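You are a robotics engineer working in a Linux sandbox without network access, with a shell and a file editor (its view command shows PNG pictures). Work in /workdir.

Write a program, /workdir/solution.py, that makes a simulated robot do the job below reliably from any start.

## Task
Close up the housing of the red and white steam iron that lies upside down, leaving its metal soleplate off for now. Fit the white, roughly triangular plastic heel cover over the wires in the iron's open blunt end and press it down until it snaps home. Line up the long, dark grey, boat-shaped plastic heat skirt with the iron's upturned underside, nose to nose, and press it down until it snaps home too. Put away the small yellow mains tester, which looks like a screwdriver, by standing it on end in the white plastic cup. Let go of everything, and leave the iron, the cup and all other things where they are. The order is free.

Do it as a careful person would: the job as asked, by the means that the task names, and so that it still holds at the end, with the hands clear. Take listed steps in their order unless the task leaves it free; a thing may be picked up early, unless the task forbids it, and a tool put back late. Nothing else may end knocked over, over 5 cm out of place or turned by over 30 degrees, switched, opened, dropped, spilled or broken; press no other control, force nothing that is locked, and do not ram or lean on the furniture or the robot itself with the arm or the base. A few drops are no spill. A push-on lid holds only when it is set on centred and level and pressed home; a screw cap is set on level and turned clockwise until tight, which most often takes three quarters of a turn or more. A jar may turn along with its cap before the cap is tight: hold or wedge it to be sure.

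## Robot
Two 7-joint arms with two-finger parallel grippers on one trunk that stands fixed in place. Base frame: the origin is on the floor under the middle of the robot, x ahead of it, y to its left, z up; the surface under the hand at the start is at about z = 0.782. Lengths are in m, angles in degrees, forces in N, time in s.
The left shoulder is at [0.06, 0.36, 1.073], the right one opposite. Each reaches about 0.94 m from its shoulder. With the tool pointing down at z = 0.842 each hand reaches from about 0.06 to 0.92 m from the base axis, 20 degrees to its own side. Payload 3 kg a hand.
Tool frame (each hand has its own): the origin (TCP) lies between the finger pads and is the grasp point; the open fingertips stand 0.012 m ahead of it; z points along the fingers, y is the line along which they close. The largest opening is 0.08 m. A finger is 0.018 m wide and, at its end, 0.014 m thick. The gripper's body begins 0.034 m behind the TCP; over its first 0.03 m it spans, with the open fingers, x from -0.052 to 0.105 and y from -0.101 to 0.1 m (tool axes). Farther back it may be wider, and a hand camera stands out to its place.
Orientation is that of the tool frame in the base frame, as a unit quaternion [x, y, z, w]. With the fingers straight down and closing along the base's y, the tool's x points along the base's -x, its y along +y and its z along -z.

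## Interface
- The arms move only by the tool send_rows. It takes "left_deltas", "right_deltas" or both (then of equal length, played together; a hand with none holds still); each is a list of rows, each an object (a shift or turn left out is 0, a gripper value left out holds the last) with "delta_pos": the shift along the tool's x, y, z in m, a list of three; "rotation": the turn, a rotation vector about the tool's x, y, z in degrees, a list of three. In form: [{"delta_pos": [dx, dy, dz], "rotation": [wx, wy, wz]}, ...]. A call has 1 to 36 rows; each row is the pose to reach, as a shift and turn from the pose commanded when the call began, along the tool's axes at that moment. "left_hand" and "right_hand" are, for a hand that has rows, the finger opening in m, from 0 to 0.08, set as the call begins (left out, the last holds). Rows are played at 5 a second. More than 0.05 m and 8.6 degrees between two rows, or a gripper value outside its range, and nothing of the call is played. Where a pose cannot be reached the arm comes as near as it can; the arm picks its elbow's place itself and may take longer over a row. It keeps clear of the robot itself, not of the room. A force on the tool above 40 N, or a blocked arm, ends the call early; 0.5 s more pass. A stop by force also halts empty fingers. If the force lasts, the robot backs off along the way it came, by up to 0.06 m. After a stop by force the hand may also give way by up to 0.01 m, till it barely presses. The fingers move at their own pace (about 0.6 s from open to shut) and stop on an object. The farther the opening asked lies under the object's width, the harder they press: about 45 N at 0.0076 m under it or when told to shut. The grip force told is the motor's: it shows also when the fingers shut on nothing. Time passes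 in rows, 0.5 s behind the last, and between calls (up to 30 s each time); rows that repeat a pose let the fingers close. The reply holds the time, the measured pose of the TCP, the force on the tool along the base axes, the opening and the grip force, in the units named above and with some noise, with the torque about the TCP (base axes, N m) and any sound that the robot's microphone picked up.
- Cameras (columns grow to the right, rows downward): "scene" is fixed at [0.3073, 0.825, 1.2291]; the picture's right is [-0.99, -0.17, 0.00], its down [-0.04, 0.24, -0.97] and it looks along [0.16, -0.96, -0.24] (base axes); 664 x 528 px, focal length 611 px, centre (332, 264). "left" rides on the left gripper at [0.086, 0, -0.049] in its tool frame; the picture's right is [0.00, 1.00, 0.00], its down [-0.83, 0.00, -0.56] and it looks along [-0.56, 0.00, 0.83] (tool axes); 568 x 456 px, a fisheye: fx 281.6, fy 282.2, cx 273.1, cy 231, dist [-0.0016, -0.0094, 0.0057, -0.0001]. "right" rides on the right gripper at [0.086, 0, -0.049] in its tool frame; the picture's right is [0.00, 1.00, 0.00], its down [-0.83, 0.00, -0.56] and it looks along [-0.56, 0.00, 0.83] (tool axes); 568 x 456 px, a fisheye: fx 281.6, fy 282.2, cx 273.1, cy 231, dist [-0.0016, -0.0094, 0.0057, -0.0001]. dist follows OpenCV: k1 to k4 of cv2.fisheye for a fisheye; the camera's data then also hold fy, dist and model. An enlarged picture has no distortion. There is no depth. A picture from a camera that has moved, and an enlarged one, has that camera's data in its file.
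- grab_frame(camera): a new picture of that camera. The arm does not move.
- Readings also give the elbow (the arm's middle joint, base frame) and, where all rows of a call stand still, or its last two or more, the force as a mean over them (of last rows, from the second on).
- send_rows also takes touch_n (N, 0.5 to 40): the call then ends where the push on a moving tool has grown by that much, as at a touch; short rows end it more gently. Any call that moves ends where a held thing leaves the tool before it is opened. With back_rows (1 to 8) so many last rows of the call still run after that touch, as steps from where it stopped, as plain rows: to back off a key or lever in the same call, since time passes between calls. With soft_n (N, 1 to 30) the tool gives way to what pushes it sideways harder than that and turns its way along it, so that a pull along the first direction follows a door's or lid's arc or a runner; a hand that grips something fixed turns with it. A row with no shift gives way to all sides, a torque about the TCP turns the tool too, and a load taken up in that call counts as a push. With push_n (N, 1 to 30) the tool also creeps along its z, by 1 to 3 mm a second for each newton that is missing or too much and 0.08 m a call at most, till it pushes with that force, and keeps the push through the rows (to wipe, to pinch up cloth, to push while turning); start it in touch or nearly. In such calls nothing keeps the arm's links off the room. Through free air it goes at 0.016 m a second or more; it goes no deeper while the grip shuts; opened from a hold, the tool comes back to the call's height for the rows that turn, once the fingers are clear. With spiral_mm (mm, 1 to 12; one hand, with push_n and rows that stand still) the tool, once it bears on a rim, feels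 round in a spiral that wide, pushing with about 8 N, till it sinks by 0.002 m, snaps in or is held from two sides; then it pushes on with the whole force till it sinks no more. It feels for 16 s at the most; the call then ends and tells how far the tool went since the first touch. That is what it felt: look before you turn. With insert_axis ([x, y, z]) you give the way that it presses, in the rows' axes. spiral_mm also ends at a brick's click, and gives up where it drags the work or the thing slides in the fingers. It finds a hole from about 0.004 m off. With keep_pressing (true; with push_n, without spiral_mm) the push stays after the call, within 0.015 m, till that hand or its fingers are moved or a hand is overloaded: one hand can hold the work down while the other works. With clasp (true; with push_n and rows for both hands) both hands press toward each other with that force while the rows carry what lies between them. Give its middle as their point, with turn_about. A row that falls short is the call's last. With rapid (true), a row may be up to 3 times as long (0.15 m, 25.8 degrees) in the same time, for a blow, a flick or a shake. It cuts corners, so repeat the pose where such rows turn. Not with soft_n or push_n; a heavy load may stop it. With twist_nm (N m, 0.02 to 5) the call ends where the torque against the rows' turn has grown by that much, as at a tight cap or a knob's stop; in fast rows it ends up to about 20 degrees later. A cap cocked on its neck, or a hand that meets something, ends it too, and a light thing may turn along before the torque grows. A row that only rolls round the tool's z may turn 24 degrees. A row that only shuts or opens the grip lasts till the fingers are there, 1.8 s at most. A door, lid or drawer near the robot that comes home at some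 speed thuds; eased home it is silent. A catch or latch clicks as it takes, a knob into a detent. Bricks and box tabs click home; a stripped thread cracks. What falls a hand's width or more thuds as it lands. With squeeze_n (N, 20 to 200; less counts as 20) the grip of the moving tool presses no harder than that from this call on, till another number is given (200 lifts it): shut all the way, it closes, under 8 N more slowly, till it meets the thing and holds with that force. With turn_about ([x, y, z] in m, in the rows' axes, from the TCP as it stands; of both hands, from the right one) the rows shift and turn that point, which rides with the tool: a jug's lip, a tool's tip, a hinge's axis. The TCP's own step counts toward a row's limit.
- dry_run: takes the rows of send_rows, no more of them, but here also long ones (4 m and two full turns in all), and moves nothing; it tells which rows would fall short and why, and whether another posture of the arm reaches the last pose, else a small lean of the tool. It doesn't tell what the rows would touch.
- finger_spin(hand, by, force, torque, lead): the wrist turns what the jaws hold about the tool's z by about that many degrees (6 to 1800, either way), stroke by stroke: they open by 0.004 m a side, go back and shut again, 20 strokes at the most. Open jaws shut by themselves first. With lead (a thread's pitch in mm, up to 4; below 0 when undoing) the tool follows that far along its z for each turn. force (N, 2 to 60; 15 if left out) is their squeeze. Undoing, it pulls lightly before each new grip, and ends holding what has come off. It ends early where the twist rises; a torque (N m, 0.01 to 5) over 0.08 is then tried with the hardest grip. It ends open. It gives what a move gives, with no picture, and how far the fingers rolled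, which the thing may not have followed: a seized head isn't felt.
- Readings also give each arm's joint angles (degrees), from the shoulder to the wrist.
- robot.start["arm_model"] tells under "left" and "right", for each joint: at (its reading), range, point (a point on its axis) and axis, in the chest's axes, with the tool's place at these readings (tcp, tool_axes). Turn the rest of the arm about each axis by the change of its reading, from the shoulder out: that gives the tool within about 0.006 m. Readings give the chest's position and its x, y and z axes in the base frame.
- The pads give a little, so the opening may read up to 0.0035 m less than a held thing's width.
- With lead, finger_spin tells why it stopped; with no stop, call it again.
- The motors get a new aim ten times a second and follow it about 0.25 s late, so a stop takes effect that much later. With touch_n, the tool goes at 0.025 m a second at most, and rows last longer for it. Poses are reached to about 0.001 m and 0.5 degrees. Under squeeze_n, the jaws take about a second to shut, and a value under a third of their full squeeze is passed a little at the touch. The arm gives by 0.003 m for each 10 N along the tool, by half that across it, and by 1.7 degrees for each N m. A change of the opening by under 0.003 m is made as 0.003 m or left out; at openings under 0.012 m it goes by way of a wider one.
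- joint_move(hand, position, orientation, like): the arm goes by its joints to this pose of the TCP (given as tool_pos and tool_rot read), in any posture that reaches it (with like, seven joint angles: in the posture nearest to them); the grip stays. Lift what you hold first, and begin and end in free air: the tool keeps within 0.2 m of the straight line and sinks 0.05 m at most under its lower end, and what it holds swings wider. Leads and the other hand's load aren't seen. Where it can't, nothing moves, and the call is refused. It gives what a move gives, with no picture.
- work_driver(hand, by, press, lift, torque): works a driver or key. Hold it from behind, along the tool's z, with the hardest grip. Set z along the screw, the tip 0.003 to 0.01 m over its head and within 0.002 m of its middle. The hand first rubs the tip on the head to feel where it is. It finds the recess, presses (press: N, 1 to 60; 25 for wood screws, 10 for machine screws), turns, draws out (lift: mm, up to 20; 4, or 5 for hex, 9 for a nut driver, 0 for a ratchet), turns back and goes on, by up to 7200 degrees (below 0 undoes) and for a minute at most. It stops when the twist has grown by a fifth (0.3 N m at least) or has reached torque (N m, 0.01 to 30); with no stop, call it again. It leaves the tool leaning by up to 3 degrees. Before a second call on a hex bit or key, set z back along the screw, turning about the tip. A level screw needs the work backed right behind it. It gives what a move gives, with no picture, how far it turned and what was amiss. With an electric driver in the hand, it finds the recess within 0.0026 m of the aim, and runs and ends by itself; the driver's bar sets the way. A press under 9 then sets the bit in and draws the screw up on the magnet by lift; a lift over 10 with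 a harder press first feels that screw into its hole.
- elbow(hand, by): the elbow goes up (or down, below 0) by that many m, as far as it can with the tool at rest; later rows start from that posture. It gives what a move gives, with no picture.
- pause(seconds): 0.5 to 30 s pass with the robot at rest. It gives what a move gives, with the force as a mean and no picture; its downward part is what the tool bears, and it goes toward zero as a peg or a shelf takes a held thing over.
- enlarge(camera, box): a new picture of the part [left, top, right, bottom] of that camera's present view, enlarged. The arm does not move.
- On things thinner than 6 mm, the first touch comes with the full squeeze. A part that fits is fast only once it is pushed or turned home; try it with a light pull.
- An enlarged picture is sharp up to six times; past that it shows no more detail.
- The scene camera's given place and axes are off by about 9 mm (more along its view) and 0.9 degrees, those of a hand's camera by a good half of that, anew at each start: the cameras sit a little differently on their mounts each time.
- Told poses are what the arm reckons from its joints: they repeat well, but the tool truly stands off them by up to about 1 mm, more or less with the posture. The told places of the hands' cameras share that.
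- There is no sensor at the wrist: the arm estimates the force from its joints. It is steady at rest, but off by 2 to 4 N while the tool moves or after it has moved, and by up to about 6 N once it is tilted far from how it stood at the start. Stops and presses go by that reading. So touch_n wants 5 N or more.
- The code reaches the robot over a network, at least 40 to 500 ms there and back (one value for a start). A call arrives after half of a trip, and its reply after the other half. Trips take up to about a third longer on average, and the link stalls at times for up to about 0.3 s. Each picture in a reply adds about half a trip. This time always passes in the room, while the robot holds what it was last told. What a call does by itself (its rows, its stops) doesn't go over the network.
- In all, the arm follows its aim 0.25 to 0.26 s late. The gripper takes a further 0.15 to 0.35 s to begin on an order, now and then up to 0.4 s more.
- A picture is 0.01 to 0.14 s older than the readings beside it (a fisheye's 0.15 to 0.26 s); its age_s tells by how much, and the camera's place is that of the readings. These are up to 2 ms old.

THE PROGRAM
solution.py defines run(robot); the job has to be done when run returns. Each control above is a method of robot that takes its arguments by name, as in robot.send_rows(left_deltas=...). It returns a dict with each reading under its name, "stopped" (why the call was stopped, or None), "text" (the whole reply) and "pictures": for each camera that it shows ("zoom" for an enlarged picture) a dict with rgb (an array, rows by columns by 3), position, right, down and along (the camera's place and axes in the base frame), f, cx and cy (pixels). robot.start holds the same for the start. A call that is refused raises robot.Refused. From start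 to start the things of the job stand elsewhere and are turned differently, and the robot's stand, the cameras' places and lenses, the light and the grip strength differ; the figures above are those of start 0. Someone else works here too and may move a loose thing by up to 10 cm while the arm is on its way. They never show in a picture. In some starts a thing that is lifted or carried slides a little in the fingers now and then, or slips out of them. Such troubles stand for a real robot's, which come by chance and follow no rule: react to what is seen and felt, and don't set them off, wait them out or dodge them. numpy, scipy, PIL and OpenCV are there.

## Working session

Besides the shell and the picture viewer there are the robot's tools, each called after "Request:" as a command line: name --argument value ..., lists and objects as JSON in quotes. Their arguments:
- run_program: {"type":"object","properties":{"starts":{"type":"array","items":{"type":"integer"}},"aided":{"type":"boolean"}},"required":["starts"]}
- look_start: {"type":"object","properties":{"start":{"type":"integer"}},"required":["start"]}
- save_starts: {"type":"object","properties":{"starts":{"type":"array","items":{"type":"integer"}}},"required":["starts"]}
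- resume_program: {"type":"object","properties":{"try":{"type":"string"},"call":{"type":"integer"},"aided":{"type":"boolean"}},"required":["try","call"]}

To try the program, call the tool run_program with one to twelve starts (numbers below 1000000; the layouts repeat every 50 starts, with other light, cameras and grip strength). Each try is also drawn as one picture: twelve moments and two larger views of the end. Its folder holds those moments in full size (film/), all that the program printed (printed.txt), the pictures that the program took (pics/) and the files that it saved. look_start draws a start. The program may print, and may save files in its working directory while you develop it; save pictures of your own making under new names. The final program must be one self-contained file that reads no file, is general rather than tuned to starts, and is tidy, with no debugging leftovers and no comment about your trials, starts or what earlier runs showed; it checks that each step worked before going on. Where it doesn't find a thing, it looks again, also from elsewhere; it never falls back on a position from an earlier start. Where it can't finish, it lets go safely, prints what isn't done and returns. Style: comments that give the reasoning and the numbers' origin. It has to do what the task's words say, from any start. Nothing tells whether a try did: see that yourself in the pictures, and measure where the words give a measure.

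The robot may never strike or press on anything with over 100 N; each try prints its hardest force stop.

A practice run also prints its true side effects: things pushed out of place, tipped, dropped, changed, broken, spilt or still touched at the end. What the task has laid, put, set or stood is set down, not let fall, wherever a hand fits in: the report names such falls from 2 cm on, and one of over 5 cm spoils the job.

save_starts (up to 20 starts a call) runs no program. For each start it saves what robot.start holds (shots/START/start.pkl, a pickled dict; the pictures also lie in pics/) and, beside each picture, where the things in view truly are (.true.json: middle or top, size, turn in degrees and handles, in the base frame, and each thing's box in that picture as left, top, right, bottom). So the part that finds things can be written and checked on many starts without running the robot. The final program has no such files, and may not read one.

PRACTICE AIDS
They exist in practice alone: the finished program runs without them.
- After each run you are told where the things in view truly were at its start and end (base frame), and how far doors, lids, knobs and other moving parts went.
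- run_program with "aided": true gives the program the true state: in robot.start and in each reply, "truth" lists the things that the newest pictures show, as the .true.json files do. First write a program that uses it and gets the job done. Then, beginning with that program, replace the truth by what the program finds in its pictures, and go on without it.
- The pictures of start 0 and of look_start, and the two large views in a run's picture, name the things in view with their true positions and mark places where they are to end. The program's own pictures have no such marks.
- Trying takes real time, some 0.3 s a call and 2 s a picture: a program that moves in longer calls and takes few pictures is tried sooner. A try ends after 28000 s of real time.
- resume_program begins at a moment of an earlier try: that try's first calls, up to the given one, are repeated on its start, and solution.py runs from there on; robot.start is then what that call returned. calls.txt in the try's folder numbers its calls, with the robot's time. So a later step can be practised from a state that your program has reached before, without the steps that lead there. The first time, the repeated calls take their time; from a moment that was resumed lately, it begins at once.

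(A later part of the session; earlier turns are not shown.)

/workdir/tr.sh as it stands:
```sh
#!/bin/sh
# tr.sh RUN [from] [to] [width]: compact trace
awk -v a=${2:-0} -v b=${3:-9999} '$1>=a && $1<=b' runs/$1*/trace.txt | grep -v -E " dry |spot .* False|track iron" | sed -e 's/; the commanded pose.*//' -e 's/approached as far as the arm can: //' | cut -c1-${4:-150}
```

```bash
cd /workdir && ./tr.sh 088_start143 0 999 200 | tail -80; cat runs/088_start143/printed.txt | tail -40; ls runs/088_start143 runs/088_start143/film
```

```text
 26  51.4 calibrate [  5.06  -0.45 -10.59  -4.36   7.45   5.03  -0.41  -0.06   0.07] [ 9.28  3.32 -8.75  3.1  -1.94  3.86  0.    0.    0.  ] 0.0005159810466126147
 26  51.4 spot iron True [894.4 -13.6 866.6  65.9   1. ] [0.16, 0.78]
 26  51.4 spot cup True [339.9 -59.3 781.5   0.    1. ] [0.46]
 26  51.4 spot mains tester True [487.9 -78.9 788.3 178.2   1. ] [0.54]
 27  51.4 way_to right [30] -0.98
 29  77.9 track mains tester [487.6 -79.4 788.4 178.3   1. ] [0.67, 0.67]
 31  80.2 track mains tester [ 487.5  -80.1  788.7 -179.9    1. ] [0.81]
 33  87.0 close_on right mains tester 0.012 [30]
 38  99.3 track cup [341.4 -59.  782.5  -0.7   1. ] [0.76, 0.69, 0.7]
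 38  99.3 see_in_hand right mains tester [ 2.7 -0.4 -1.4 -0.1  0.5  0. ] [0.82]
 40 106.1 touch stopped in row 9 (right hand): [0.374, -0.0426, 0.9049] [0.2, 3.4, -4.3] 14
 47 120.2 track cup [340.3 -59.4 782.9   0.8   1. ] [0.67, 0.68]
 47 120.2 tester_in_cup [ 0.36 -0.04  0.89]
 49 126.2 spot heat skirt True [881.6  16.7 927.8  57.2   1. ] [0.15, 0.64]
 50 126.2 way_to right [0] -0.82
 52 140.6 track heat skirt [881.6  15.6 927.9  57.1   1. ] [0.72]
 54 142.9 track heat skirt [881.5  15.5 928.2  57.1   1. ] [0.65, 0.65]
 56 150.9 close_on right heat skirt 0.0025 [0]
 61 158.9 see_in_hand right heat skirt [-0.6  0.4 -0.6  0.4  0.5 -0. ] [0.69]
 61 158.9 see_on_iron [-0.5  0.7 11.5 -0.1  0.  -0.1] true 
 64 162.5 see_in_hand right heat skirt [-0.4  0.3 -0.7  0.5  0.5 -0. ] [0.61]
 64 162.5 see_on_iron [-0.6  1.4  4.1  0.5  0.3  0.2] true 
 69 170.6 see_on_iron [-0.8  1.5  0.8 -0.  -0.2  0.5] true 
 82 189.5 ! ['heard: snap']
 83 190.9 press_home True [0.3, -1.0, 0.7]
 95 217.2 spot heel cover True [541.  147.9 791.5 -37.7   1. ] [0.63, 0.71]
 97 223.8 way_to left [2] -1.0
 99 228.6 track heel cover [539.8 148.6 791.  -37.8   1. ] [0.97, 0.91]
101 230.9 track heel cover [539.4 148.7 789.9 -37.7   1. ] [0.88, 0.84]
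103 237.7 close_on left heel cover 0.004 [2]
107 249.2 see_in_hand left heel cover [ 2.  -0.7 -1.5  0.   0.3 -0.7] [0.9, 0.65]
109 255.9 close_on right heel cover 0.0143 [1]
115 270.2 see_in_hand right heel cover [-0.8  0.  -0.4  0.   0.1 -0. ] [0.72]
120 279.1 hold [10.   0.  -0.5 -0.   0.1 -0. ] [0.74]
121 282.3 ! ['stopped in row 6 (right hand): the held thing left the tool
121 282.3 SETBACK the heel cover slipped out of the right hand
133 308.3 spot_fallen True [ 876.8 -184.2  826.9  176.6   -0.9] [-0.15 -0.32 -0.94] True [0.42, 0.43, 0.24, 0.43] 
137 319.4 SETBACK no hand can get at the heel cover
145 334.8 spot_fallen True [ 879.3 -189.5  838.3 -179.7   -1. ] [-0.07 -0.26 -0.96] True [0.42, 0.42, 0.32, 0.42] 
149 345.2 SETBACK no hand can get at the heel cover
157 360.5 spot_fallen True [ 878.7 -189.9  837.1 -179.4    0.9] [-0.02  0.32  0.95] True [0.53, 0.53, 0.57] 
157 360.5 SETBACK no hand can get at the heel cover
166 385.5 spot_fallen True [ 880.9 -190.2  839.8  178.3   -0.9] [-0.13 -0.34 -0.93] True [0.42, 0.44, 0.33, 0.45] 
170 396.3 SETBACK no hand can get at the heel cover
178 411.8 spot_fallen True [ 878.8 -190.2  836.9 -179.4    0.9] [-0.03  0.33  0.94] True [0.43, 0.55, 0.57] 
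178 411.8 SETBACK no hand can get at the heel cover
187 437.0 spot_fallen True [ 878.6 -190.2  837.3 -179.2    0.9] [-0.04  0.33  0.94] True [0.44, 0.5, 0.57] 
187 437.0 SETBACK no hand can get at the heel cover
196 462.0 spot_fallen True [ 878.5 -189.6  838.  -179.4    0.9] [-0.01  0.32  0.95] True [0.52, 0.53, 0.6] 
196 462.0 SETBACK no hand can get at the heel cover
205 487.0 spot_fallen True [ 878.8 -189.7  837.9 -179.5    0.9] [-0.01  0.32  0.95] True [0.54, 0.54, 0.59] 
205 487.0 SETBACK no hand can get at the heel cover
214 510.9 spot_fallen True [ 878.8 -190.1  837.4 -179.3    0.9] [-0.02  0.32  0.95] True [0.54, 0.54, 0.58] 
214 510.9 SETBACK no hand can get at the heel cover
223 534.7 spot_fallen True [ 878.1 -187.7  832.  -176.1    1. ] [-0.12  0.28  0.95] True [0.42, 0.42, 0.5] 
223 534.7 SETBACK no hand can get at the heel cover
232 558.4 spot_fallen True [ 881.4 -190.9  840.1  178.1   -0.9] [-0.15 -0.32 -0.93] True [0.41, 0.43, 0.3, 0.43] 
237 569.6 SETBACK no hand can get at the heel cover
245 584.9 spot_fallen True [ 876.9 -184.5  828.7  178.5   -0.9] [-0.21 -0.38 -0.9 ] True [0.41, 0.41, 0.35, 0.41] 
245 584.9 SETBACK no hand can get at the heel cover
254 608.6 spot_fallen True [ 881.4 -190.   839.6  178.    -0.9] [-0.14 -0.32 -0.93] True [0.41, 0.45, 0.27, 0.45] 
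258 618.2 SETBACK no hand can get at the heel cover
266 633.7 spot_fallen True [ 881.3 -188.1  833.5 -178.6    1. ] [-0.02  0.31  0.95] True [0.45, 0.54, 0.56] 
266 633.7 SETBACK no hand can get at the heel cover
275 657.8 spot_fallen True [ 878.8 -189.9  837.2 -179.3    0.9] [-0.02  0.33  0.94] True [0.53, 0.53, 0.57] 
275 657.8 SETBACK no hand can get at the heel cover
284 681.4 spot_fallen True [ 879.2 -189.5  832.6 -176.7    1. ] [-0.09  0.29  0.95] True [0.45, 0.45, 0.5] 
284 681.4 SETBACK no hand can get at the heel cover
293 705.4 spot_fallen True [ 878.6 -189.4  837.9 -179.5    0.9] [-0.02  0.33  0.95] True [0.53, 0.53, 0.58] 
293 705.4 SETBACK no hand can get at the heel cover
302 729.2 spot_fallen True [ 879.  -189.8  837.3 -179.4    0.9] [-0.01  0.33  0.94] True [0.44, 0.54, 0.58] 
302 729.2 SETBACK no hand can get at the heel cover
311 753.2 spot_fallen True [ 880.9 -188.   834.  -178.9    1. ] [-0.03  0.31  0.95] True [0.42, 0.52, 0.57] 
311 753.2 SETBACK no hand can get at the heel cover
The mains tester is in place.
The heat skirt is in place.
Setback: the heel cover slipped out of the right hand.
Setback: no hand can get at the heel cover.
Setback: no hand can get at the heel cover.
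Setback: no hand can get at the heel cover.
Setback: no hand can get at the heel cover.
Setback: no hand can get at the heel cover.
Setback: no hand can get at the heel cover.
Setback: no hand can get at the heel cover.
Setback: no hand can get at the heel cover.
Setback: no hand can get at the heel cover.
Setback: no hand can get at the heel cover.
Setback: no hand can get at the heel cover.
Setback: no hand can get at the heel cover.
Setback: no hand can get at the heel cover.
Setback: no hand can get at the heel cover.
Setback: no hand can get at the heel cover.
Setback: no hand can get at the heel cover.
Setback: no hand can get at the heel cover.
Setback: no hand can get at the heel cover.
Setback: no hand can get at the heel cover.
NOT DONE: the heel cover is not in place.
runs/088_start143:
calls.txt
film
film.png
joints.txt
pics
printed.txt
solution.py
state.pkl
trace.txt
views.pkl

runs/088_start143/film:
00_0s.png
01_25s.png
02_71s.png
03_97s.png
04_126s.png
05_169s.png
06_229s.png
07_293s.png
08_371s.png
09_473s.png
10_618s.png
11_763s.png
```

```bash
cd /workdir && cat src/p5.py
```

```text
# -------------------------------------------------------------------------------------------------------- the job

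# Where the two parts sit on the housing once they are home, measured in pictures of the closed iron.
SKIRT_SEAT = mm(18.7, 1, 61) @ turn('z', 0.3)
COVER_SEAT = mm(-147, 0, 2) @ turn('y', 90)

# Slack for refine, in m and radians. A thing at rest is level, but the cover tips by up to 2 degrees on its bar.
RESTING = np.array([0.02, 0.02, 0.001, 0.002, 0.002, 0.2])
ROCKING = np.array([0.02, 0.02, 0.0015, 0.02, 0.02, 0.2])
FREE = np.array([0.02, 0.02, 0.02, 0.1, 0.1, 0.2])
KNOWN = np.array([0.0007, 0.0007, 0.0016, 0.007, 0.007, 0.007])
ALONG_X = np.array([0.006, 0.0003, 0.0003, 0.002, 0.002, 0.002])

# A gripped thing can slide and turn only in the plane of the pads, which gives each grip its slack. The iron lies
# near the end of the arms' reach, so the hand works on it leaning toward its left flank, which faces the robot.
# The skirt is too wide for the jaws, but has an upright tab of 2.5 x 22 x 21 mm at its rear end.
BY_TAB = Grip(mm(-121, 5, 23.5) @ turn('x', -35) @ turn('z', 90) @ DOWN, 0.02, (0.0015, 0.005),
              np.array([0.001, 0.004, 0.004, 0.006, 0.02, 0.01]))
# Shut fingertips press on its floor here, inside the rim that bears it, so that it does not tip.
SKIRT_PRESS = mm(-65, 20, 26) @ turn('x', -45) @ turn('z', 90) @ DOWN
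# The cover goes on upright, held from above by its bar. The inner finger has to end above the housing's rear wall,
# or it is wedged in between the two.
BY_BAR = Grip(mm(-63.5, 3, 0) @ turn('y', -90) @ turn('x', -25) @ turn('z', 90) @ DOWN, 0.03, (0.011, 0.017),
              np.array([0.004, 0.004, 0.001, 0.01, 0.01, 0.05]))
# No grip from the table gives that, so the left hand picks it up and hands it over. If it lies hollow side up, it is
# taken by its wall. If not, the only parallel faces are those of the bar's ends, which project by 4 mm; the inner
# finger is slid up to the wall for that. The first grip of each list is the one that suits the handover.
BY_WALL = [Grip(mm(x, y, 8 + abs(lean) / 10) @ turn('z', heading + half_turn) @ DOWN @ turn('y', lean), 0.018 + wall,
                (wall - 0.002, wall + 0.003), np.array([0.004, 0.0015, 0.004, 0.015, 0.05, 0.03]))
           for lean in (0, 30, -15) for half_turn in (0, 180)
           for x, y, heading, wall in ((15, -37, 20, 0.004), (15, 37, -20, 0.004), (-58.3, 0, 90, 0.008),
                                       (56.5, 0, 90, 0.012))]
BY_END = [Grip(mm(-58.3, -63.5 * side, -7.5) @ turn('z', -90 * side * outward), 0.022, (0.006, 0.011),
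               np.array([0.0015, 0.002, 0.004, 0.05, 0.015, 0.03]), 0.004 * outward)
          for outward in (1, -1) for side in (1, -1)]
# After a fall it may lean on something. Then it is taken by its faces, wherever its edge is free.
BY_EDGE = [Grip(mm(x, y, 0) @ turn('z', inward + lean) @ turn('y', 90) @ turn('z', roll), 0.032, (0.007, 0.017), FREE)
           for lean in (0, 20, -20, 40, -40) for roll in (90, -90)
           for x, y, inward in ((57, 0, 180), (15, 35, -115), (15, -35, 115), (-58, 55, -50), (-58, -55, 50),
                                (-60, 25, 0), (-60, 0, 0), (-60, -25, 0))]
# It is handed over above the bare mat, tip down, with the gripped side toward the left arm.
HANDOVER = shift(0.56, 0.04, 0.92) @ turn('z', 75) @ turn('y', 70)
HANDOVER_BY_WALL, HANDOVER_BY_END = HANDOVER @ turn('z', 15), HANDOVER @ turn('x', 180)
# The tester is taken with the fingertips 2 mm over the table. For the cup, it is taken at the end of its handle, and
# the hand leans toward that end, so that it still comes from above when the tester is upright. Where the cup is in
# the way, it is first moved by its middle, or by one of its ends with the hand leaning far out.
BY_SHANK = [Grip(mm(x, 0, 8.8) @ turn('y', -lean) @ turn('z', half_turn) @ DOWN, 0.03,
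                 (0.009, 0.016) if x < 0 else (0.001, 0.007), np.array([0.01, 0.001, 0.01, 0.001, 0.1, 0.02]))
            for x, lean, half_turn in ((-56, 12, 180), (-30, 0, 180), (-30, 0, 0), (-58, 45, 180), (38, -45, 0))]

# A right fit bears out 0.5 to 0.95 of a model's edges, a wrong one under 0.35.
ENOUGH = 0.4
# Eye, target and heading of the right camera's views of the bench; the left takes their mirror images.
# The wide range of headings is what tells an error of the mount from a shift of the scene.
SURVEY = [((0.42, -0.08, 1.15), (0.48, -0.03, 0.78), 0), ((0.45, -0.10, 1.00), (0.78, -0.06, 0.82), 0),
          ((0.60, 0.09, 1.12), (0.64, -0.03, 0.80), -50), ((0.64, -0.30, 1.10), (0.68, -0.03, 0.80), 90),
          ((0.78, -0.10, 1.20), (0.64, -0.04, 0.80), 140), ((0.80, -0.08, 1.22), (0.86, -0.05, 0.85), 140)]
# The bench is searched in squares round these points, since which edges show depends on where a thing lies.
PATCHES = [(x, y) for y in (0, -0.36, 0.36) for x in (0.44, 0.86)]
# Points in the tool frame: on the gripper's body (also as it backs out), its camera, and the wrist at any roll.
HAND = np.vstack([grid((-0.035, 0, 0.035), np.linspace(-0.1, 0.1, 9), z).reshape(-1, 3) for z in (-0.034, -0.08, -0.12)]
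                 + [grid((0.065, 0.105), (-0.025, 0.025), z).reshape(-1, 3) for z in (-0.034, -0.07)]
                 + [circle(0, 0, z, radius, spacing=35)[:, POINT] for z, radius in ((-180, 70), (-220, 125))])
# The way from the iron to the peg on its board's front edge, which is 54 mm high and so can meet a low hand's body.
PEG = np.array([-0.245, 0.154, 0])
FINGERTIPS = grid((-0.009, 0.009), (-0.025, 0.025), 0.012).reshape(-1, 3)


class Thing:
    """Something to be found: its model, the heights at which its origin can rest, and what is known of it.

    So plain a shape as the cover's or the tester's is matched by clutter too, so its core has to have its colour.
    The ways to pick it up are each an arm and a grip. The job can go on from a wanted one; a spare one only serves
    to lay the thing down where a wanted one is possible.
    """

    def __init__(self, name, model, heights, wanted=(), spare=(), turns=range(0, 360, 4), slack=RESTING,
                 colour=None, core=None):
        self.name, self.model, self.heights, self.turns, self.slack = name, model, heights, turns, slack
        self.colour, self.core = colour, core
        self.wanted, self.ways = wanted, [*wanted, *spare]
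        self.pose = None     # where it was last known to be
        self.astray = False  # whether it has since fallen or been moved
        self.tumbled = []    # the views that show it, if it has come to rest in some other way than flat
        self.home = None     # where it was first found, which is a clear place to put it down
        self.failed = []     # the numbers of the ways that have failed since it was last picked up
        self.laid = []       # the ways in which it has been put back, of which the least used are tried first
        self.presses = 0     # how often it has been pressed
        self.done = False

    @property
    def aside(self):
        """A part that twice has not snapped is set this far (mm) to one side of where its seat seems to be."""
        return (0, 0, 1.3, -1.3)[self.presses % 4]


class Job:
    def __init__(self, robot):
        self.link = Link(robot)
        left, right = self.left, self.right = self.link.arms
        self.housing = Thing('iron', HOUSING, [BOARD + 0.061])
        self.skirt = Thing('heat skirt', SKIRT, [BOARD + 0.122, BOARD, TABLE], [(right, BY_TAB)])
        self.cover = Thing('heel cover', COVER[len(HOLLOW):], [TABLE + 0.007],
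                           [(left, BY_WALL[0]), (left, BY_END[0]), (right, BY_BAR)],
                           itertools.product((left, right), BY_WALL + BY_END + BY_EDGE),
                           slack=ROCKING, colour=pale, core=np.vstack([0.4 * FACE, 0.75 * FACE]))
        self.tester = Thing('mains tester', TESTER, [TABLE + 0.0065, BOARD + 0.0065],
                            [(right, BY_SHANK[0])], itertools.product((right, left), BY_SHANK[1:]),
                            colour=yellow, core=np.outer(np.linspace(-0.06, 0.035, 20), (1, 0, 0)))
        self.cup = Thing('cup', CUP, [TABLE], turns=[0])
        self.overview, self.before_cover, self.calibrated = [], [], False

    def other(self, arm):
        return self.right if arm is self.left else self.left

    # ---- finding things

    def sweep(self, arm):
        """Look the bench over with one arm, while the other keeps out of the way."""
        self.other(arm).park()
        views, mirror = [], np.array([1, -arm.side, 1])
        for eye, target, heading in SURVEY:
            goal = viewpoint(mirror * eye, mirror * target, turn('z', -arm.side * heading)[:3, 1])
            (arm.move if views else arm.fly)(goal)
            views.append(arm.look())
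        return views

    def survey(self):
        """Calibrate the cameras, unless that has been done, and so get an overview of the bench."""
        if not self.calibrated:
            self.overview = self.sweep(self.left) + self.sweep(self.right)
            errors, gap = calibrate(self.overview)
            if gap > 0.0012:  # the arms' own errors leave gaps of about 0.5 mm
                raise Setback('the cameras could not be calibrated')
            self.left.error, self.right.error, self.calibrated = errors['left'], errors['right'], True

    def spot(self, thing, views, middles, span, hand=None, enough=ENOUGH):
        """Search the views for the thing at rest within span of the middles. Returns whether it is there."""
        found, share = None, enough
        for height, (x, y, *_) in itertools.product(thing.heights, middles):
            start = shift(x, y, height)
            guesses = search(thing.model, start, start, views, span, thing.turns, 0.003 if span < 0.2 else 0.004)
            if height >= BOARD and thing is not self.housing:
                guesses = [T for T in guesses if np.hypot(*(place(T) - place(self.housing.home))[:2]) < BOARD_RADIUS]
            if thing.colour:
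                guesses = [T for T in guesses
                           if any(shows_as(thing.colour, v, apply(T, thing.core)).mean() > 0.6 for v in views)][:1]
            if guesses and (fit := best_fit(thing.model, guesses, thing.slack, views, hand))[1] > share:
                found, share = fit
            if share > enough + 0.13:
                break
        if found is not None:
            self.note(thing, found, views, hand)
        return found is not None

    def spot_fallen(self, cover):
        """Search for the cover from four sides, since in a single view a tilted one can pass for a flat one.

        It may lie flat near where it last was, or in any attitude where the bench has turned pale since it was taken.
        """
        views, start = self.look_round(), shift(*place(cover.pose)[:2], cover.heights[0])
        guesses = search(cover.model, start, start, views, 0.2, cover.turns, 0.004)
        guesses += fill_masks(FACE, list(map(newly_pale, self.before_cover, views)), views)[:100]
        found, _ = best_fit(cover.model, guesses, FREE, views)
        found, share = best_fit(cover.model, [found], FREE, views)
        if share < ENOUGH:
            return False
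        # From so far, its upper and lower edges run together, which leaves its height open by the wall's 10 mm.
        flat = abs(found[2, 2]) > 0.99 and found[2, 3] < cover.heights[0] + 0.01
        self.note(cover, found, views, None, tumbled=not flat)
        if flat:
            cover.pose[2, 3] = cover.heights[0]
        return True

    def spot_strayed(self, thing):
        """Search for a thing near where it was last, in one view after the other."""
        x, y, _ = place(thing.pose)
        arm = self.left if y > -0.05 else self.right
        self.other(arm).park()
        for aside, heading in ((0, 0), (0.08, 60), (-0.08, -60)):
            arm.fly(shift(min(x, 0.72), y + aside, CRUISE + 0.02) @ turn('z', heading) @ DOWN, width=0.08)
            if self.spot(thing, [arm.look((x, y, BOARD), 0.25)], [(x, y)], 0.18, arm.name):
                return True
        return False

    def note(self, thing, found, views, hand, tumbled=False):
        """Take note of a thing's pose. The cover's outline is the same either way up, so its hollow has to show."""
        if thing is self.cover:
            facing = sum(unit(view.eye - place(found)) @ found[:3, 2] for view in views)
            found = found if facing > 0 else found @ turn('x', 180)
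            if best_fit(HOLLOW, [found], KNOWN, views, hand)[1] < ENOUGH:
                found = best_fit(COVER, [found @ turn('x', 180)], FREE if tumbled else thing.slack, views, hand)[0]
        thing.pose, thing.astray, thing.tumbled = found, False, views if tumbled else []
        if thing.home is None:
            thing.home = found

    def look_round(self):
        """Look at the part of the bench over which the cover is carried from four sides, always the same ones."""
        self.left.park()
        views = []
        for bearing in (120, 60, 0, -60):
            self.right.fly(shift(0.72, -0.14, 1.12) @ turn('z', bearing) @ shift(x=-0.14) @ DOWN, width=0.08)
            views.append(self.right.look())
        return views

    def find(self, thing):
        """Look for a thing whose place is not known: where it was last seen, and then all over the bench."""
        def spotted(views):
            # Seen from afar and from all sides, less of a model is borne out; a closer look always follows.
            return self.spot(thing, views, PATCHES, 0.22, enough=0.3)

        self.survey()
        if thing.astray:
            if (thing is self.cover and self.spot_fallen(thing)) or self.spot_strayed(thing):
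                return
        elif thing.pose is not None or spotted(self.overview):
            return
        if not (spotted(self.sweep(self.left)) or spotted(self.sweep(self.right))):
            raise Setback(f'the {thing.name} is not to be seen')

    def track(self, thing, views, hand):
        """Follow a resting thing that has probably stayed where it was, but may have been shifted by 0.1 m."""
        found, share = best_fit(thing.model, [thing.pose], thing.slack, views, hand)
        if share < 0.7:
            guesses = search(thing.model, thing.pose, thing.pose, views, 0.012, range(-6, 7, 2), 0.003)
            found, share = best_fit(thing.model, [found] + guesses, thing.slack, views, hand)
        if share > 0.5:
            self.note(thing, found, views, hand)
        elif not self.spot(thing, views, [place(thing.pose)], 0.13, hand):
            thing.astray = True
            raise Setback(f'the {thing.name} is no longer where it was')

    def see_in_hand(self, arm, model, views, hand):
        """Measure how the load sits in the fingers, in which it may have slid by up to 25 mm."""
        pads = arm.pose @ turn('x', 90)
        guesses = [arm.load_pose] + search(model, arm.load_pose, pads, views, 0.025, range(-24, 25, 3), 0.002)
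        found, share = best_fit(model, guesses, arm.grip.slack, views, hand)
< truncated lines 238-314 >
...g.pose], slack, views + thing.tumbled, arm.name)[0]
        return True

    def pick(self, thing):
        """Pick a thing up in one of the wanted ways. If only a spare one is possible, first put it back with that."""
        for _ in range(6):
            for needed in (self.housing, self.cup, thing):
                self.find(needed)
            number = self.way_to(thing)
            arm, grip = thing.ways[number]
            thing.failed.append(number)  # until it has worked
            if not self.approach(thing, arm, grip):
                thing.failed.pop()
                continue
            thing.astray = bool(thing.tumbled)  # it lies loosely, so the least touch may shift it
            goal = thing.pose @ grip.pose
            goal = shift(z=max(0, TABLE + 0.002 - apply(goal, FINGERTIPS)[:, 2].min())) @ goal
            entry = goal @ shift(x=grip.entry)
            arm.move(entry @ shift(z=-0.03), entry, goal, step=0.003, touch=TOUCH)
            if not near(arm.pose, goal, 0.0025):
                raise Setback(f'something is in the way at the {thing.name}')
            arm.close_on(thing, grip)
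            thing.failed, thing.astray, thing.tumbled = [], False, []
            if number < len(thing.wanted):
                return
            self.put_back(arm)
        raise Setback(f'the {thing.name} could not be picked up in a way that serves')

    def convey(self, arm, goal):
        """Lift the load clear of the cup, and of the iron if that is near; take it across; only then turn it."""
        here = arm.load_pose
        by_iron = near(here, self.housing.pose, 0.3)
        # By the iron it is first drawn aside, since a corner may lie under the wires.
        free = shift(*by_iron * 0.03 * unit((place(here) - place(self.housing.pose))[:2]), 0.02) @ here
        lowest = free[2, 3] - 0.008 - 0.07 * np.hypot(*free[2, :2])  # cover and tester reach 70 mm from their middles
        high = shift(z=max(0, (BOARD + 0.16 if by_iron else TABLE + 0.125) - lowest)) @ free
        arm.carry(shift(z=0.005) @ here, free, high, shift(*(place(goal) - place(high))[:2]) @ high, goal)

    def put_back(self, arm):
        """Lay the load on the bare strip of mat where it was first found, so that a wanted grip can follow."""
        def rank(choice):
            tools = [(taker, choices[choice] @ grip.pose) for taker, grip in thing.wanted]
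            handy = any(self.has_room(tool) and abs(taker.twist(tool)[0]) < 75 for taker, tool in tools)
            return not handy, thing.laid.count(choice), *np.abs(choice)

        thing = arm.load
        flat = thing.home if (thing.home @ arm.grip.pose)[2, 2] < 0.1 else thing.home @ turn('x', 180)
        # A grip by its faces cannot lay it flat. It is then leant over by 40 degrees, and settles when it is let go.
        pointing = flat[:3, :3] @ arm.grip.pose[:3, 2]
        leant = pointing[2] > -0.5
        attitude = spin(leant * np.radians(50) * np.cross(UP, pointing)) @ shift(*-place(flat)) @ flat
        height = TABLE - apply(attitude, thing.model[:, POINT])[:, 2].min() if leant else flat[2, 3]
        choices = {(along, degrees): shift(flat[0, 3], flat[1, 3] + along, height) @ turn('z', degrees) @ attitude
                   for along in (0, 0.14, -0.14) for degrees in range(-150, 181, 30)}
        others = [other.pose for other in {self.cup, self.cover, self.tester} - {thing} if other.pose is not None]
        for choice in sorted(choices, key=rank):
            where = choices[choice]
            crowded = choice[0] and any(near(where, other, 0.14) for other in others)
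            if not crowded and self.has_room(where @ arm.hold) and arm.reaches(where @ arm.hold):
                thing.laid.append(choice)
                break
        else:
            raise Setback(f'there is no room to put the {thing.name} back')
        self.convey(arm, shift(z=0.13) @ where)
        arm.carry(shift(z=0.025) @ where)
        arm.set_down(0.028)
        thing.pose, thing.astray = where, leant

    # ---- heat skirt

    def lay_skirt(self, seat):
        """Lift the skirt by its tab and lay it on its seat. Sliding it there would drag the housing along."""
        right = self.right
        self.pick(self.skirt)
        self.watch_iron()
        rise = max(0.012, (self.housing.pose @ seat)[2, 3] + 0.012 - self.skirt.pose[2, 3])
        right.move(shift(z=rise) @ right.pose, step=0.005)
        for gap in (12, 5):
            right.carry(self.housing.pose @ mm(z=gap) @ seat, step=0.01)
            self.see_on_iron(self.skirt, SKIRT, self.see_iron())
            if not near(right.hold, BY_TAB.pose, 0.008, 6):
                raise Setback('the heat skirt has slid in the fingers')
        # Unsnapped, it rests 1 mm over its seat. Going by touch would make the leaning hand give way sideways.
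        right.carry(*(self.housing.pose @ mm(z=gap) @ seat for gap in (5, 1)), step=0.002)
        right.release(0.035)

    def fit_skirt(self):
        right, seat = self.right, mm(y=self.skirt.aside) @ SKIRT_SEAT
        self.lay_skirt(seat)
        if not near(self.see_on_iron(self.skirt, SKIRT, self.see_iron()), mm(z=1) @ seat, 0.003, 2):
            raise Setback('the heat skirt lies off its seat')
        goal = self.housing.pose @ seat @ SKIRT_PRESS
        right.move(shift(z=0.03) @ goal, width=0.0)
        right.move(goal, step=0.005)
        self.skirt.presses += 1
        if not right.press_home():
            raise Setback('the heat skirt did not snap home')
        self.housing.model = np.vstack([HOUSING, placed(SKIRT_SEAT, SKIRT)])
        self.skirt.done = True

    # ---- heel cover

    def hand_over(self, giver, shown, grip):
        """Pass the cover to the other hand, which takes it with this grip where it is shown."""
        taker = self.other(giver)
        self.convey(giver, shown)
        taker.fly(shown @ grip.pose @ shift(z=-0.09), width=grip.opening)
        self.see_in_hand(giver, COVER, [taker.look(), giver.look()], taker.name)
        goal = self.cover.pose @ grip.pose
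        taker.move(goal @ shift(z=-0.04), goal, step=0.015)
        taker.close_on(self.cover, grip)
        giver.release(0.12)

    def upright(self, x, y, z):
        """The cover's pose when it is turned as on its seat and stands this far (mm, iron's axes) off it."""
        return self.housing.pose @ mm(x, y, z) @ COVER_SEAT

    def back_off_heel(self):
        """Take the cover away from the heel the way it came: over the lugs, clear of the wires, and up.

        Should it catch after all, it is let go at once, or the iron would be lifted with it.
        """
        right, snaps = self.right, self.link.snaps
        x, y, z = 1000 * (place(inverse(self.housing.pose) @ right.load_pose) - place(COVER_SEAT))
        if abs(y) < 30 and z < 45:
            here = right.pose
            for out, up in ((0, 3), (0, 7), (-9, 7), (-10, 28), (-25, 50)):
                way = self.housing.pose[:3, :3] @ (min(0, out - x), 0, max(0, up - z))
                right.move(mm(*way) @ here, step=0.008)
                if self.link.snaps > snaps:
                    return self.leave_cover()

    def leave_cover(self):
        snaps = self.link.snaps
        self.right.release(0.04)
        self.cover.done = self.link.snaps >= snaps
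        if not self.cover.done:
            self.cover.astray = True
            raise Setback('the heel cover has come off again')

    def offer_cover(self):
        """Bring the cover, which the right hand holds by its bar, to 2 mm over its seat."""
        left, right = self.left, self.right
        # Over the mat, and already turned as on its seat, both cameras show all of it.
        station = self.upright(-40, 290, 55)
        right.carry(station)
        left.watch(shift(*place(station)) @ pose(self.housing.pose[:3, :3], (0, 0, 0)), (270, 0, 50))
        self.see_in_hand(right, COVER, [right.look(), left.look(place(station), 0.09)], 'right')
        if not (near(right.hold, BY_BAR.pose, 0.014, 15) and -0.071 < right.hold[0, 3] < -0.061):
            raise Setback('the heel cover sits badly in the fingers')
        self.watch_iron()
        self.track(self.housing, [left.look(place(self.housing.pose), 0.17)], 'left')
        right.carry(self.upright(-25, 0, 50), self.upright(-23, 0, 38))
        # Here the iron hides it from the flank. But if it has slid again, then downward, and its bar shows that.
        guesses = [right.load_pose @ mm(slid) for slid in (0, 3, 6, 9, 12)]
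        right.hold = inverse(best_fit(COVER, guesses, ALONG_X, self.see_iron()[:1], 'right')[0]) @ right.pose
        # The wires stick out of the heel, so it comes down over them; then its bar passes over the lugs.
        right.carry(self.upright(-9, 0, 28), self.upright(-8, 0, 8), step=0.01)
        right.carry(self.upright(1, 0, 7), self.upright(1, 0, 2), step=0.002)

    def fit_cover(self):
        left, right = self.left, self.right
        self.before_cover = self.before_cover or self.look_round()
        self.pick(self.cover)
        if left.load:
            self.hand_over(left, HANDOVER_BY_WALL if left.grip is BY_WALL[0] else HANDOVER_BY_END, BY_BAR)
        if not near(right.load_pose, self.upright(0, 0, 2), 0.006, 5):  # unless it has fallen into its seat
            self.back_off_heel()
            self.offer_cover()
        # It goes all the way down even when it is too far to one side to catch, so it is tried on either side too.
        snaps = self.link.snaps
        for aside in (0, 2.5, -5):
            if aside:
                right.move(mm(*aside * self.housing.pose[:3, 1]) @ mm(z=1) @ right.pose, step=0.001)
            if self.link.snaps > snaps or right.press_home():
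                return self.leave_cover()
        raise Setback('the heel cover did not snap home')

    # ---- mains tester

    def tester_in_cup(self):
        """The place just over the cup's rim where two views from different sides both show yellow, if there is one."""
        views = []
        for eye in ((40, 280, 100), (120, 100, 220)):
            self.left.watch(shift(*place(self.cup.pose)) @ mm(z=100), eye)
            views.append(self.left.look(apply(self.cup.pose, (0, 0, 0.07)), 0.11))
        self.track(self.cup, views, 'left')
        ticks = np.arange(-0.05, 0.05, 0.002)
        points = apply(self.cup.pose, grid(ticks, ticks, 0.112)).reshape(-1, 3)
        points = points[np.all([shows_as(yellow, view, points) for view in views], 0)]
        return points.mean(0) if len(points) > 8 else None  # a quarter of the handle's cross section

    def bring_tester(self):
        """Pick the tester up and stand it in the cup."""
        left, right = self.left, self.right

        def standing(where, height, lean=0):
            """Blade down, its tip so high over a cup's floor, and the hand on the far side of that."""
            return (shift(*place(where)[:2], TABLE + 0.003 + height) @ turn('z', -30) @ turn('x', -lean)
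                    @ turn('y', 90 + lean / 3) @ mm(-66))

        self.pick(self.tester)
        left.watch(shift(*place(self.cup.pose)) @ mm(z=130), (40, 280, 100))
        self.convey(right, standing(self.tester.home, 0.12))
        right.carry(standing(self.cup.pose, 0.12))
        views = [right.look(), left.look(apply(self.cup.pose, (0, 0, 0.13)), 0.17)]
        self.track(self.cup, views[1:], 'left')
        self.see_in_hand(right, TESTER, views, 'right')
        cup = self.cup.pose
        # With its tip in the middle and its handle all but on the rim, it stays as upright as it can when let go.
        right.carry(standing(cup, 0.12), standing(cup, 0.03), standing(cup, 0.012, 14), step=0.02)
        right.carry(standing(cup, -0.01, 14), step=0.002, touch=5)
        right.release(0.06)

    def restand_tester(self, end):
        """It has slipped into the cup and landed anyhow: lift it by the end that sticks out, and set it down."""
        right, foot = self.right, place(self.cup.pose)
        along_rim = np.cross(UP, end - foot)
        goal = min((axes(-UP, side * along_rim, end) for side in (1, -1)), key=lambda T: abs(right.twist(T)[0]))
        self.left.park()
        right.fly(shift(z=0.04) @ goal, width=BY_SHANK[0].opening)
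        if right.move(goal, step=0.003, touch=TOUCH):
            raise Setback('something is in the way at the mains tester')
        self.tester.pose = axes(foot - end, along_rim, end) @ turn('y', -90) @ mm(56)
        right.close_on(self.tester, BY_SHANK[0])
        right.move(shift(z=0.02) @ goal, step=0.005)
        right.set_down(0.021)

    def stand_tester(self):
        end = self.tester_in_cup() if self.tester.astray else None
        if end is None:
            self.bring_tester()
        else:
            self.restand_tester(end)
        self.right.park()
        self.tester.astray = True
        if self.tester_in_cup() is None:
            raise Setback('the mains tester does not show in the cup')
        self.tester.done = True

    # ---- the whole

    def unload(self):
        """Put down whatever is held. The bar grip cannot lay the cover flat, so that is handed back first."""
        if self.right.load is self.cover and self.right.grip is BY_BAR:
            self.back_off_heel()
        if self.right.load is self.cover and self.right.grip is BY_BAR:
            self.left.park()
            self.hand_over(self.right, HANDOVER_BY_WALL, BY_WALL[0])
        for arm in self.link.arms:
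            if arm.load is self.skirt:
                arm.set_down(0.03)
            elif arm.load:
                self.clear(self.other(arm))
                self.put_back(arm)

    def clear(self, arm):
        """Back a hand out along its fingers and park it. What it could not put back it sets down where it is."""
        if arm.load:
            arm.set_down(arm.load_pose[2, 3] - TABLE)
        elif arm.pose[2, 3] < CRUISE:
            arm.nudge(-0.03 * arm.pose[:3, 2])
        arm.park()

    def tidy_up(self):
        for step in (self.unload, lambda: self.clear(self.left), lambda: self.clear(self.right)):
            for _ in range(3):
                if succeeds(step):
                    break


def succeeds(step):
    try:
        step()
    except (Setback, ValueError, cv2.error) as trouble:  # the last two: a picture gave no usable numbers
        print(f'Setback: {trouble}.')
        return False
    return True


def run(robot):
    job = Job(robot)
    # The tester goes first, which clears the mat for the handover. The cover goes last, since the skirt's edges help
    # to measure where it belongs.
    for thing, step, tries in ((job.tester, job.stand_tester, 12), (job.skirt, job.fit_skirt, 10),
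                               (job.cover, job.fit_cover, 20)):
        for _ in range(tries):
            succeeds(step)
            job.tidy_up()
            if thing.done:
                break
        print(f'The {thing.name} is in place.' if thing.done else f'NOT DONE: the {thing.name} is not in place.')
```

```bash
cd /workdir && sed -n 232,320p src/p5.py
```

```text
    def see_in_hand(self, arm, model, views, hand):
        """Measure how the load sits in the fingers, in which it may have slid by up to 25 mm."""
        pads = arm.pose @ turn('x', 90)
        guesses = [arm.load_pose] + search(model, arm.load_pose, pads, views, 0.025, range(-24, 25, 3), 0.002)
        found, share = best_fit(model, guesses, arm.grip.slack, views, hand)
        arm.check_load()
        if share < 0.3:
            raise Setback(f'the {arm.load.name} does not show in the {arm.name} hand')
        arm.load.pose, arm.hold = found, inverse(found) @ arm.pose

    def watch_iron(self):
        self.left.watch(self.housing.pose @ mm(z=20), (100, 290, 70))

    def see_iron(self):
        """Find the iron in pictures from the right hand, which works on it, and from its flank. Returns them."""
        nose, hand = apply(self.housing.pose, (0.13, 0, 0)), place(self.right.pose)
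        views = [self.right.look(), self.left.look((nose + hand) / 2, np.linalg.norm(nose - hand) / 2 + 0.03)]
        self.track(self.housing, views, 'right')
        return views

    def see_on_iron(self, part, model, views):
        """Measure the housing and a part in the same pictures, so that the cameras' errors drop out of their
        relative pose. Returns the part's pose on the housing."""
        right = self.right
        if right.load:
            self.see_in_hand(right, model, views, 'right')
        slack = right.grip.slack if right.load else FREE / 4
        (self.housing.pose, part.pose), (_, share) = refine(
            [(self.housing.model, self.housing.pose, RESTING), (model, part.pose, slack)], views, 'right')
        if right.load:
            right.hold = inverse(part.pose) @ right.pose
        elif share < 0.3:
            part.astray = True
            raise Setback(f'the {part.name} is not where it was left')
        return inverse(self.housing.pose) @ part.pose

    # ---- picking up and putting down

    def at_iron(self, points):
        """Whether any of the points is in the box round the closed iron, or within about 10 mm of it."""
        return (np.abs(apply(inverse(self.housing.pose), points)) < (0.155, 0.07, 0.075)).all(1).any()

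    def has_room(self, tool):
        """Whether the hand comes from above, and its body keeps 5 to 10 mm from everything that is known."""
        body, iron = apply(tool, HAND), place(self.housing.home)
        # The cup, with the tester once that stands in it; the peg; the board with its tools; the table.
        for foot, radius, height in ((place(self.cup.pose), 0.047, 0.135 if self.tester.done else 0.108),
                                     (iron + PEG, 0.035, 0.06), (iron, BOARD_RADIUS, 0.047), (iron, np.inf, 0.01)):
            if np.any((np.hypot(*(body - foot)[:, :2].T) < radius) & (body[:, 2] < TABLE + height)):
                return False
        return tool[2, 2] < -0.64 and not self.at_iron(body)

    def way_to(self, thing):
        """The number of a way that has room and is within reach: a wanted one, or else the most upright one."""
        def rank(number):
            tool = thing.pose @ thing.ways[number][1].pose
            doubts = thing.failed.count(number) + self.at_iron(apply(tool, FINGERTIPS))
            return doubts + 1.5 * (number >= len(thing.wanted)), round(tool[2, 2], 1)

        for number in sorted(range(len(thing.ways)), key=rank):
            arm, grip = thing.ways[number]
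            if self.has_room(thing.pose @ grip.pose):
                self.other(arm).park()
                if arm.reaches(thing.pose @ grip.pose):
                    return number
        thing.astray = True
        raise Setback(f'no hand can get at the {thing.name}')

    def approach(self, thing, arm, grip):
        """Come down over a thing in two stages, with a look at each. Returns whether it is still as it was."""
        views = []
        for height in (0.14, 0.04):
            before = thing.pose
            above = shift(z=height) @ before @ grip.pose
            arm.move(*arm.flight(above) if height > 0.1 else [above], width=grip.opening)
            views.append(arm.look())
            if not thing.tumbled:
                self.track(thing, views[-1:], arm.name)
            if not near(before, thing.pose, height / 5, 8):
                return False
        slack = FREE if thing.tumbled else thing.slack
        thing.pose = best_fit(thing.model, [thing.pose], slack, views + thing.tumbled, arm.name)[0]
        return True

    def pick(self, thing):
        """Pick a thing up in one of the wanted ways. If only a spare one is possible, first put it back with that."""
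        for _ in range(6):
            for needed in (self.housing, self.cup, thing):
```

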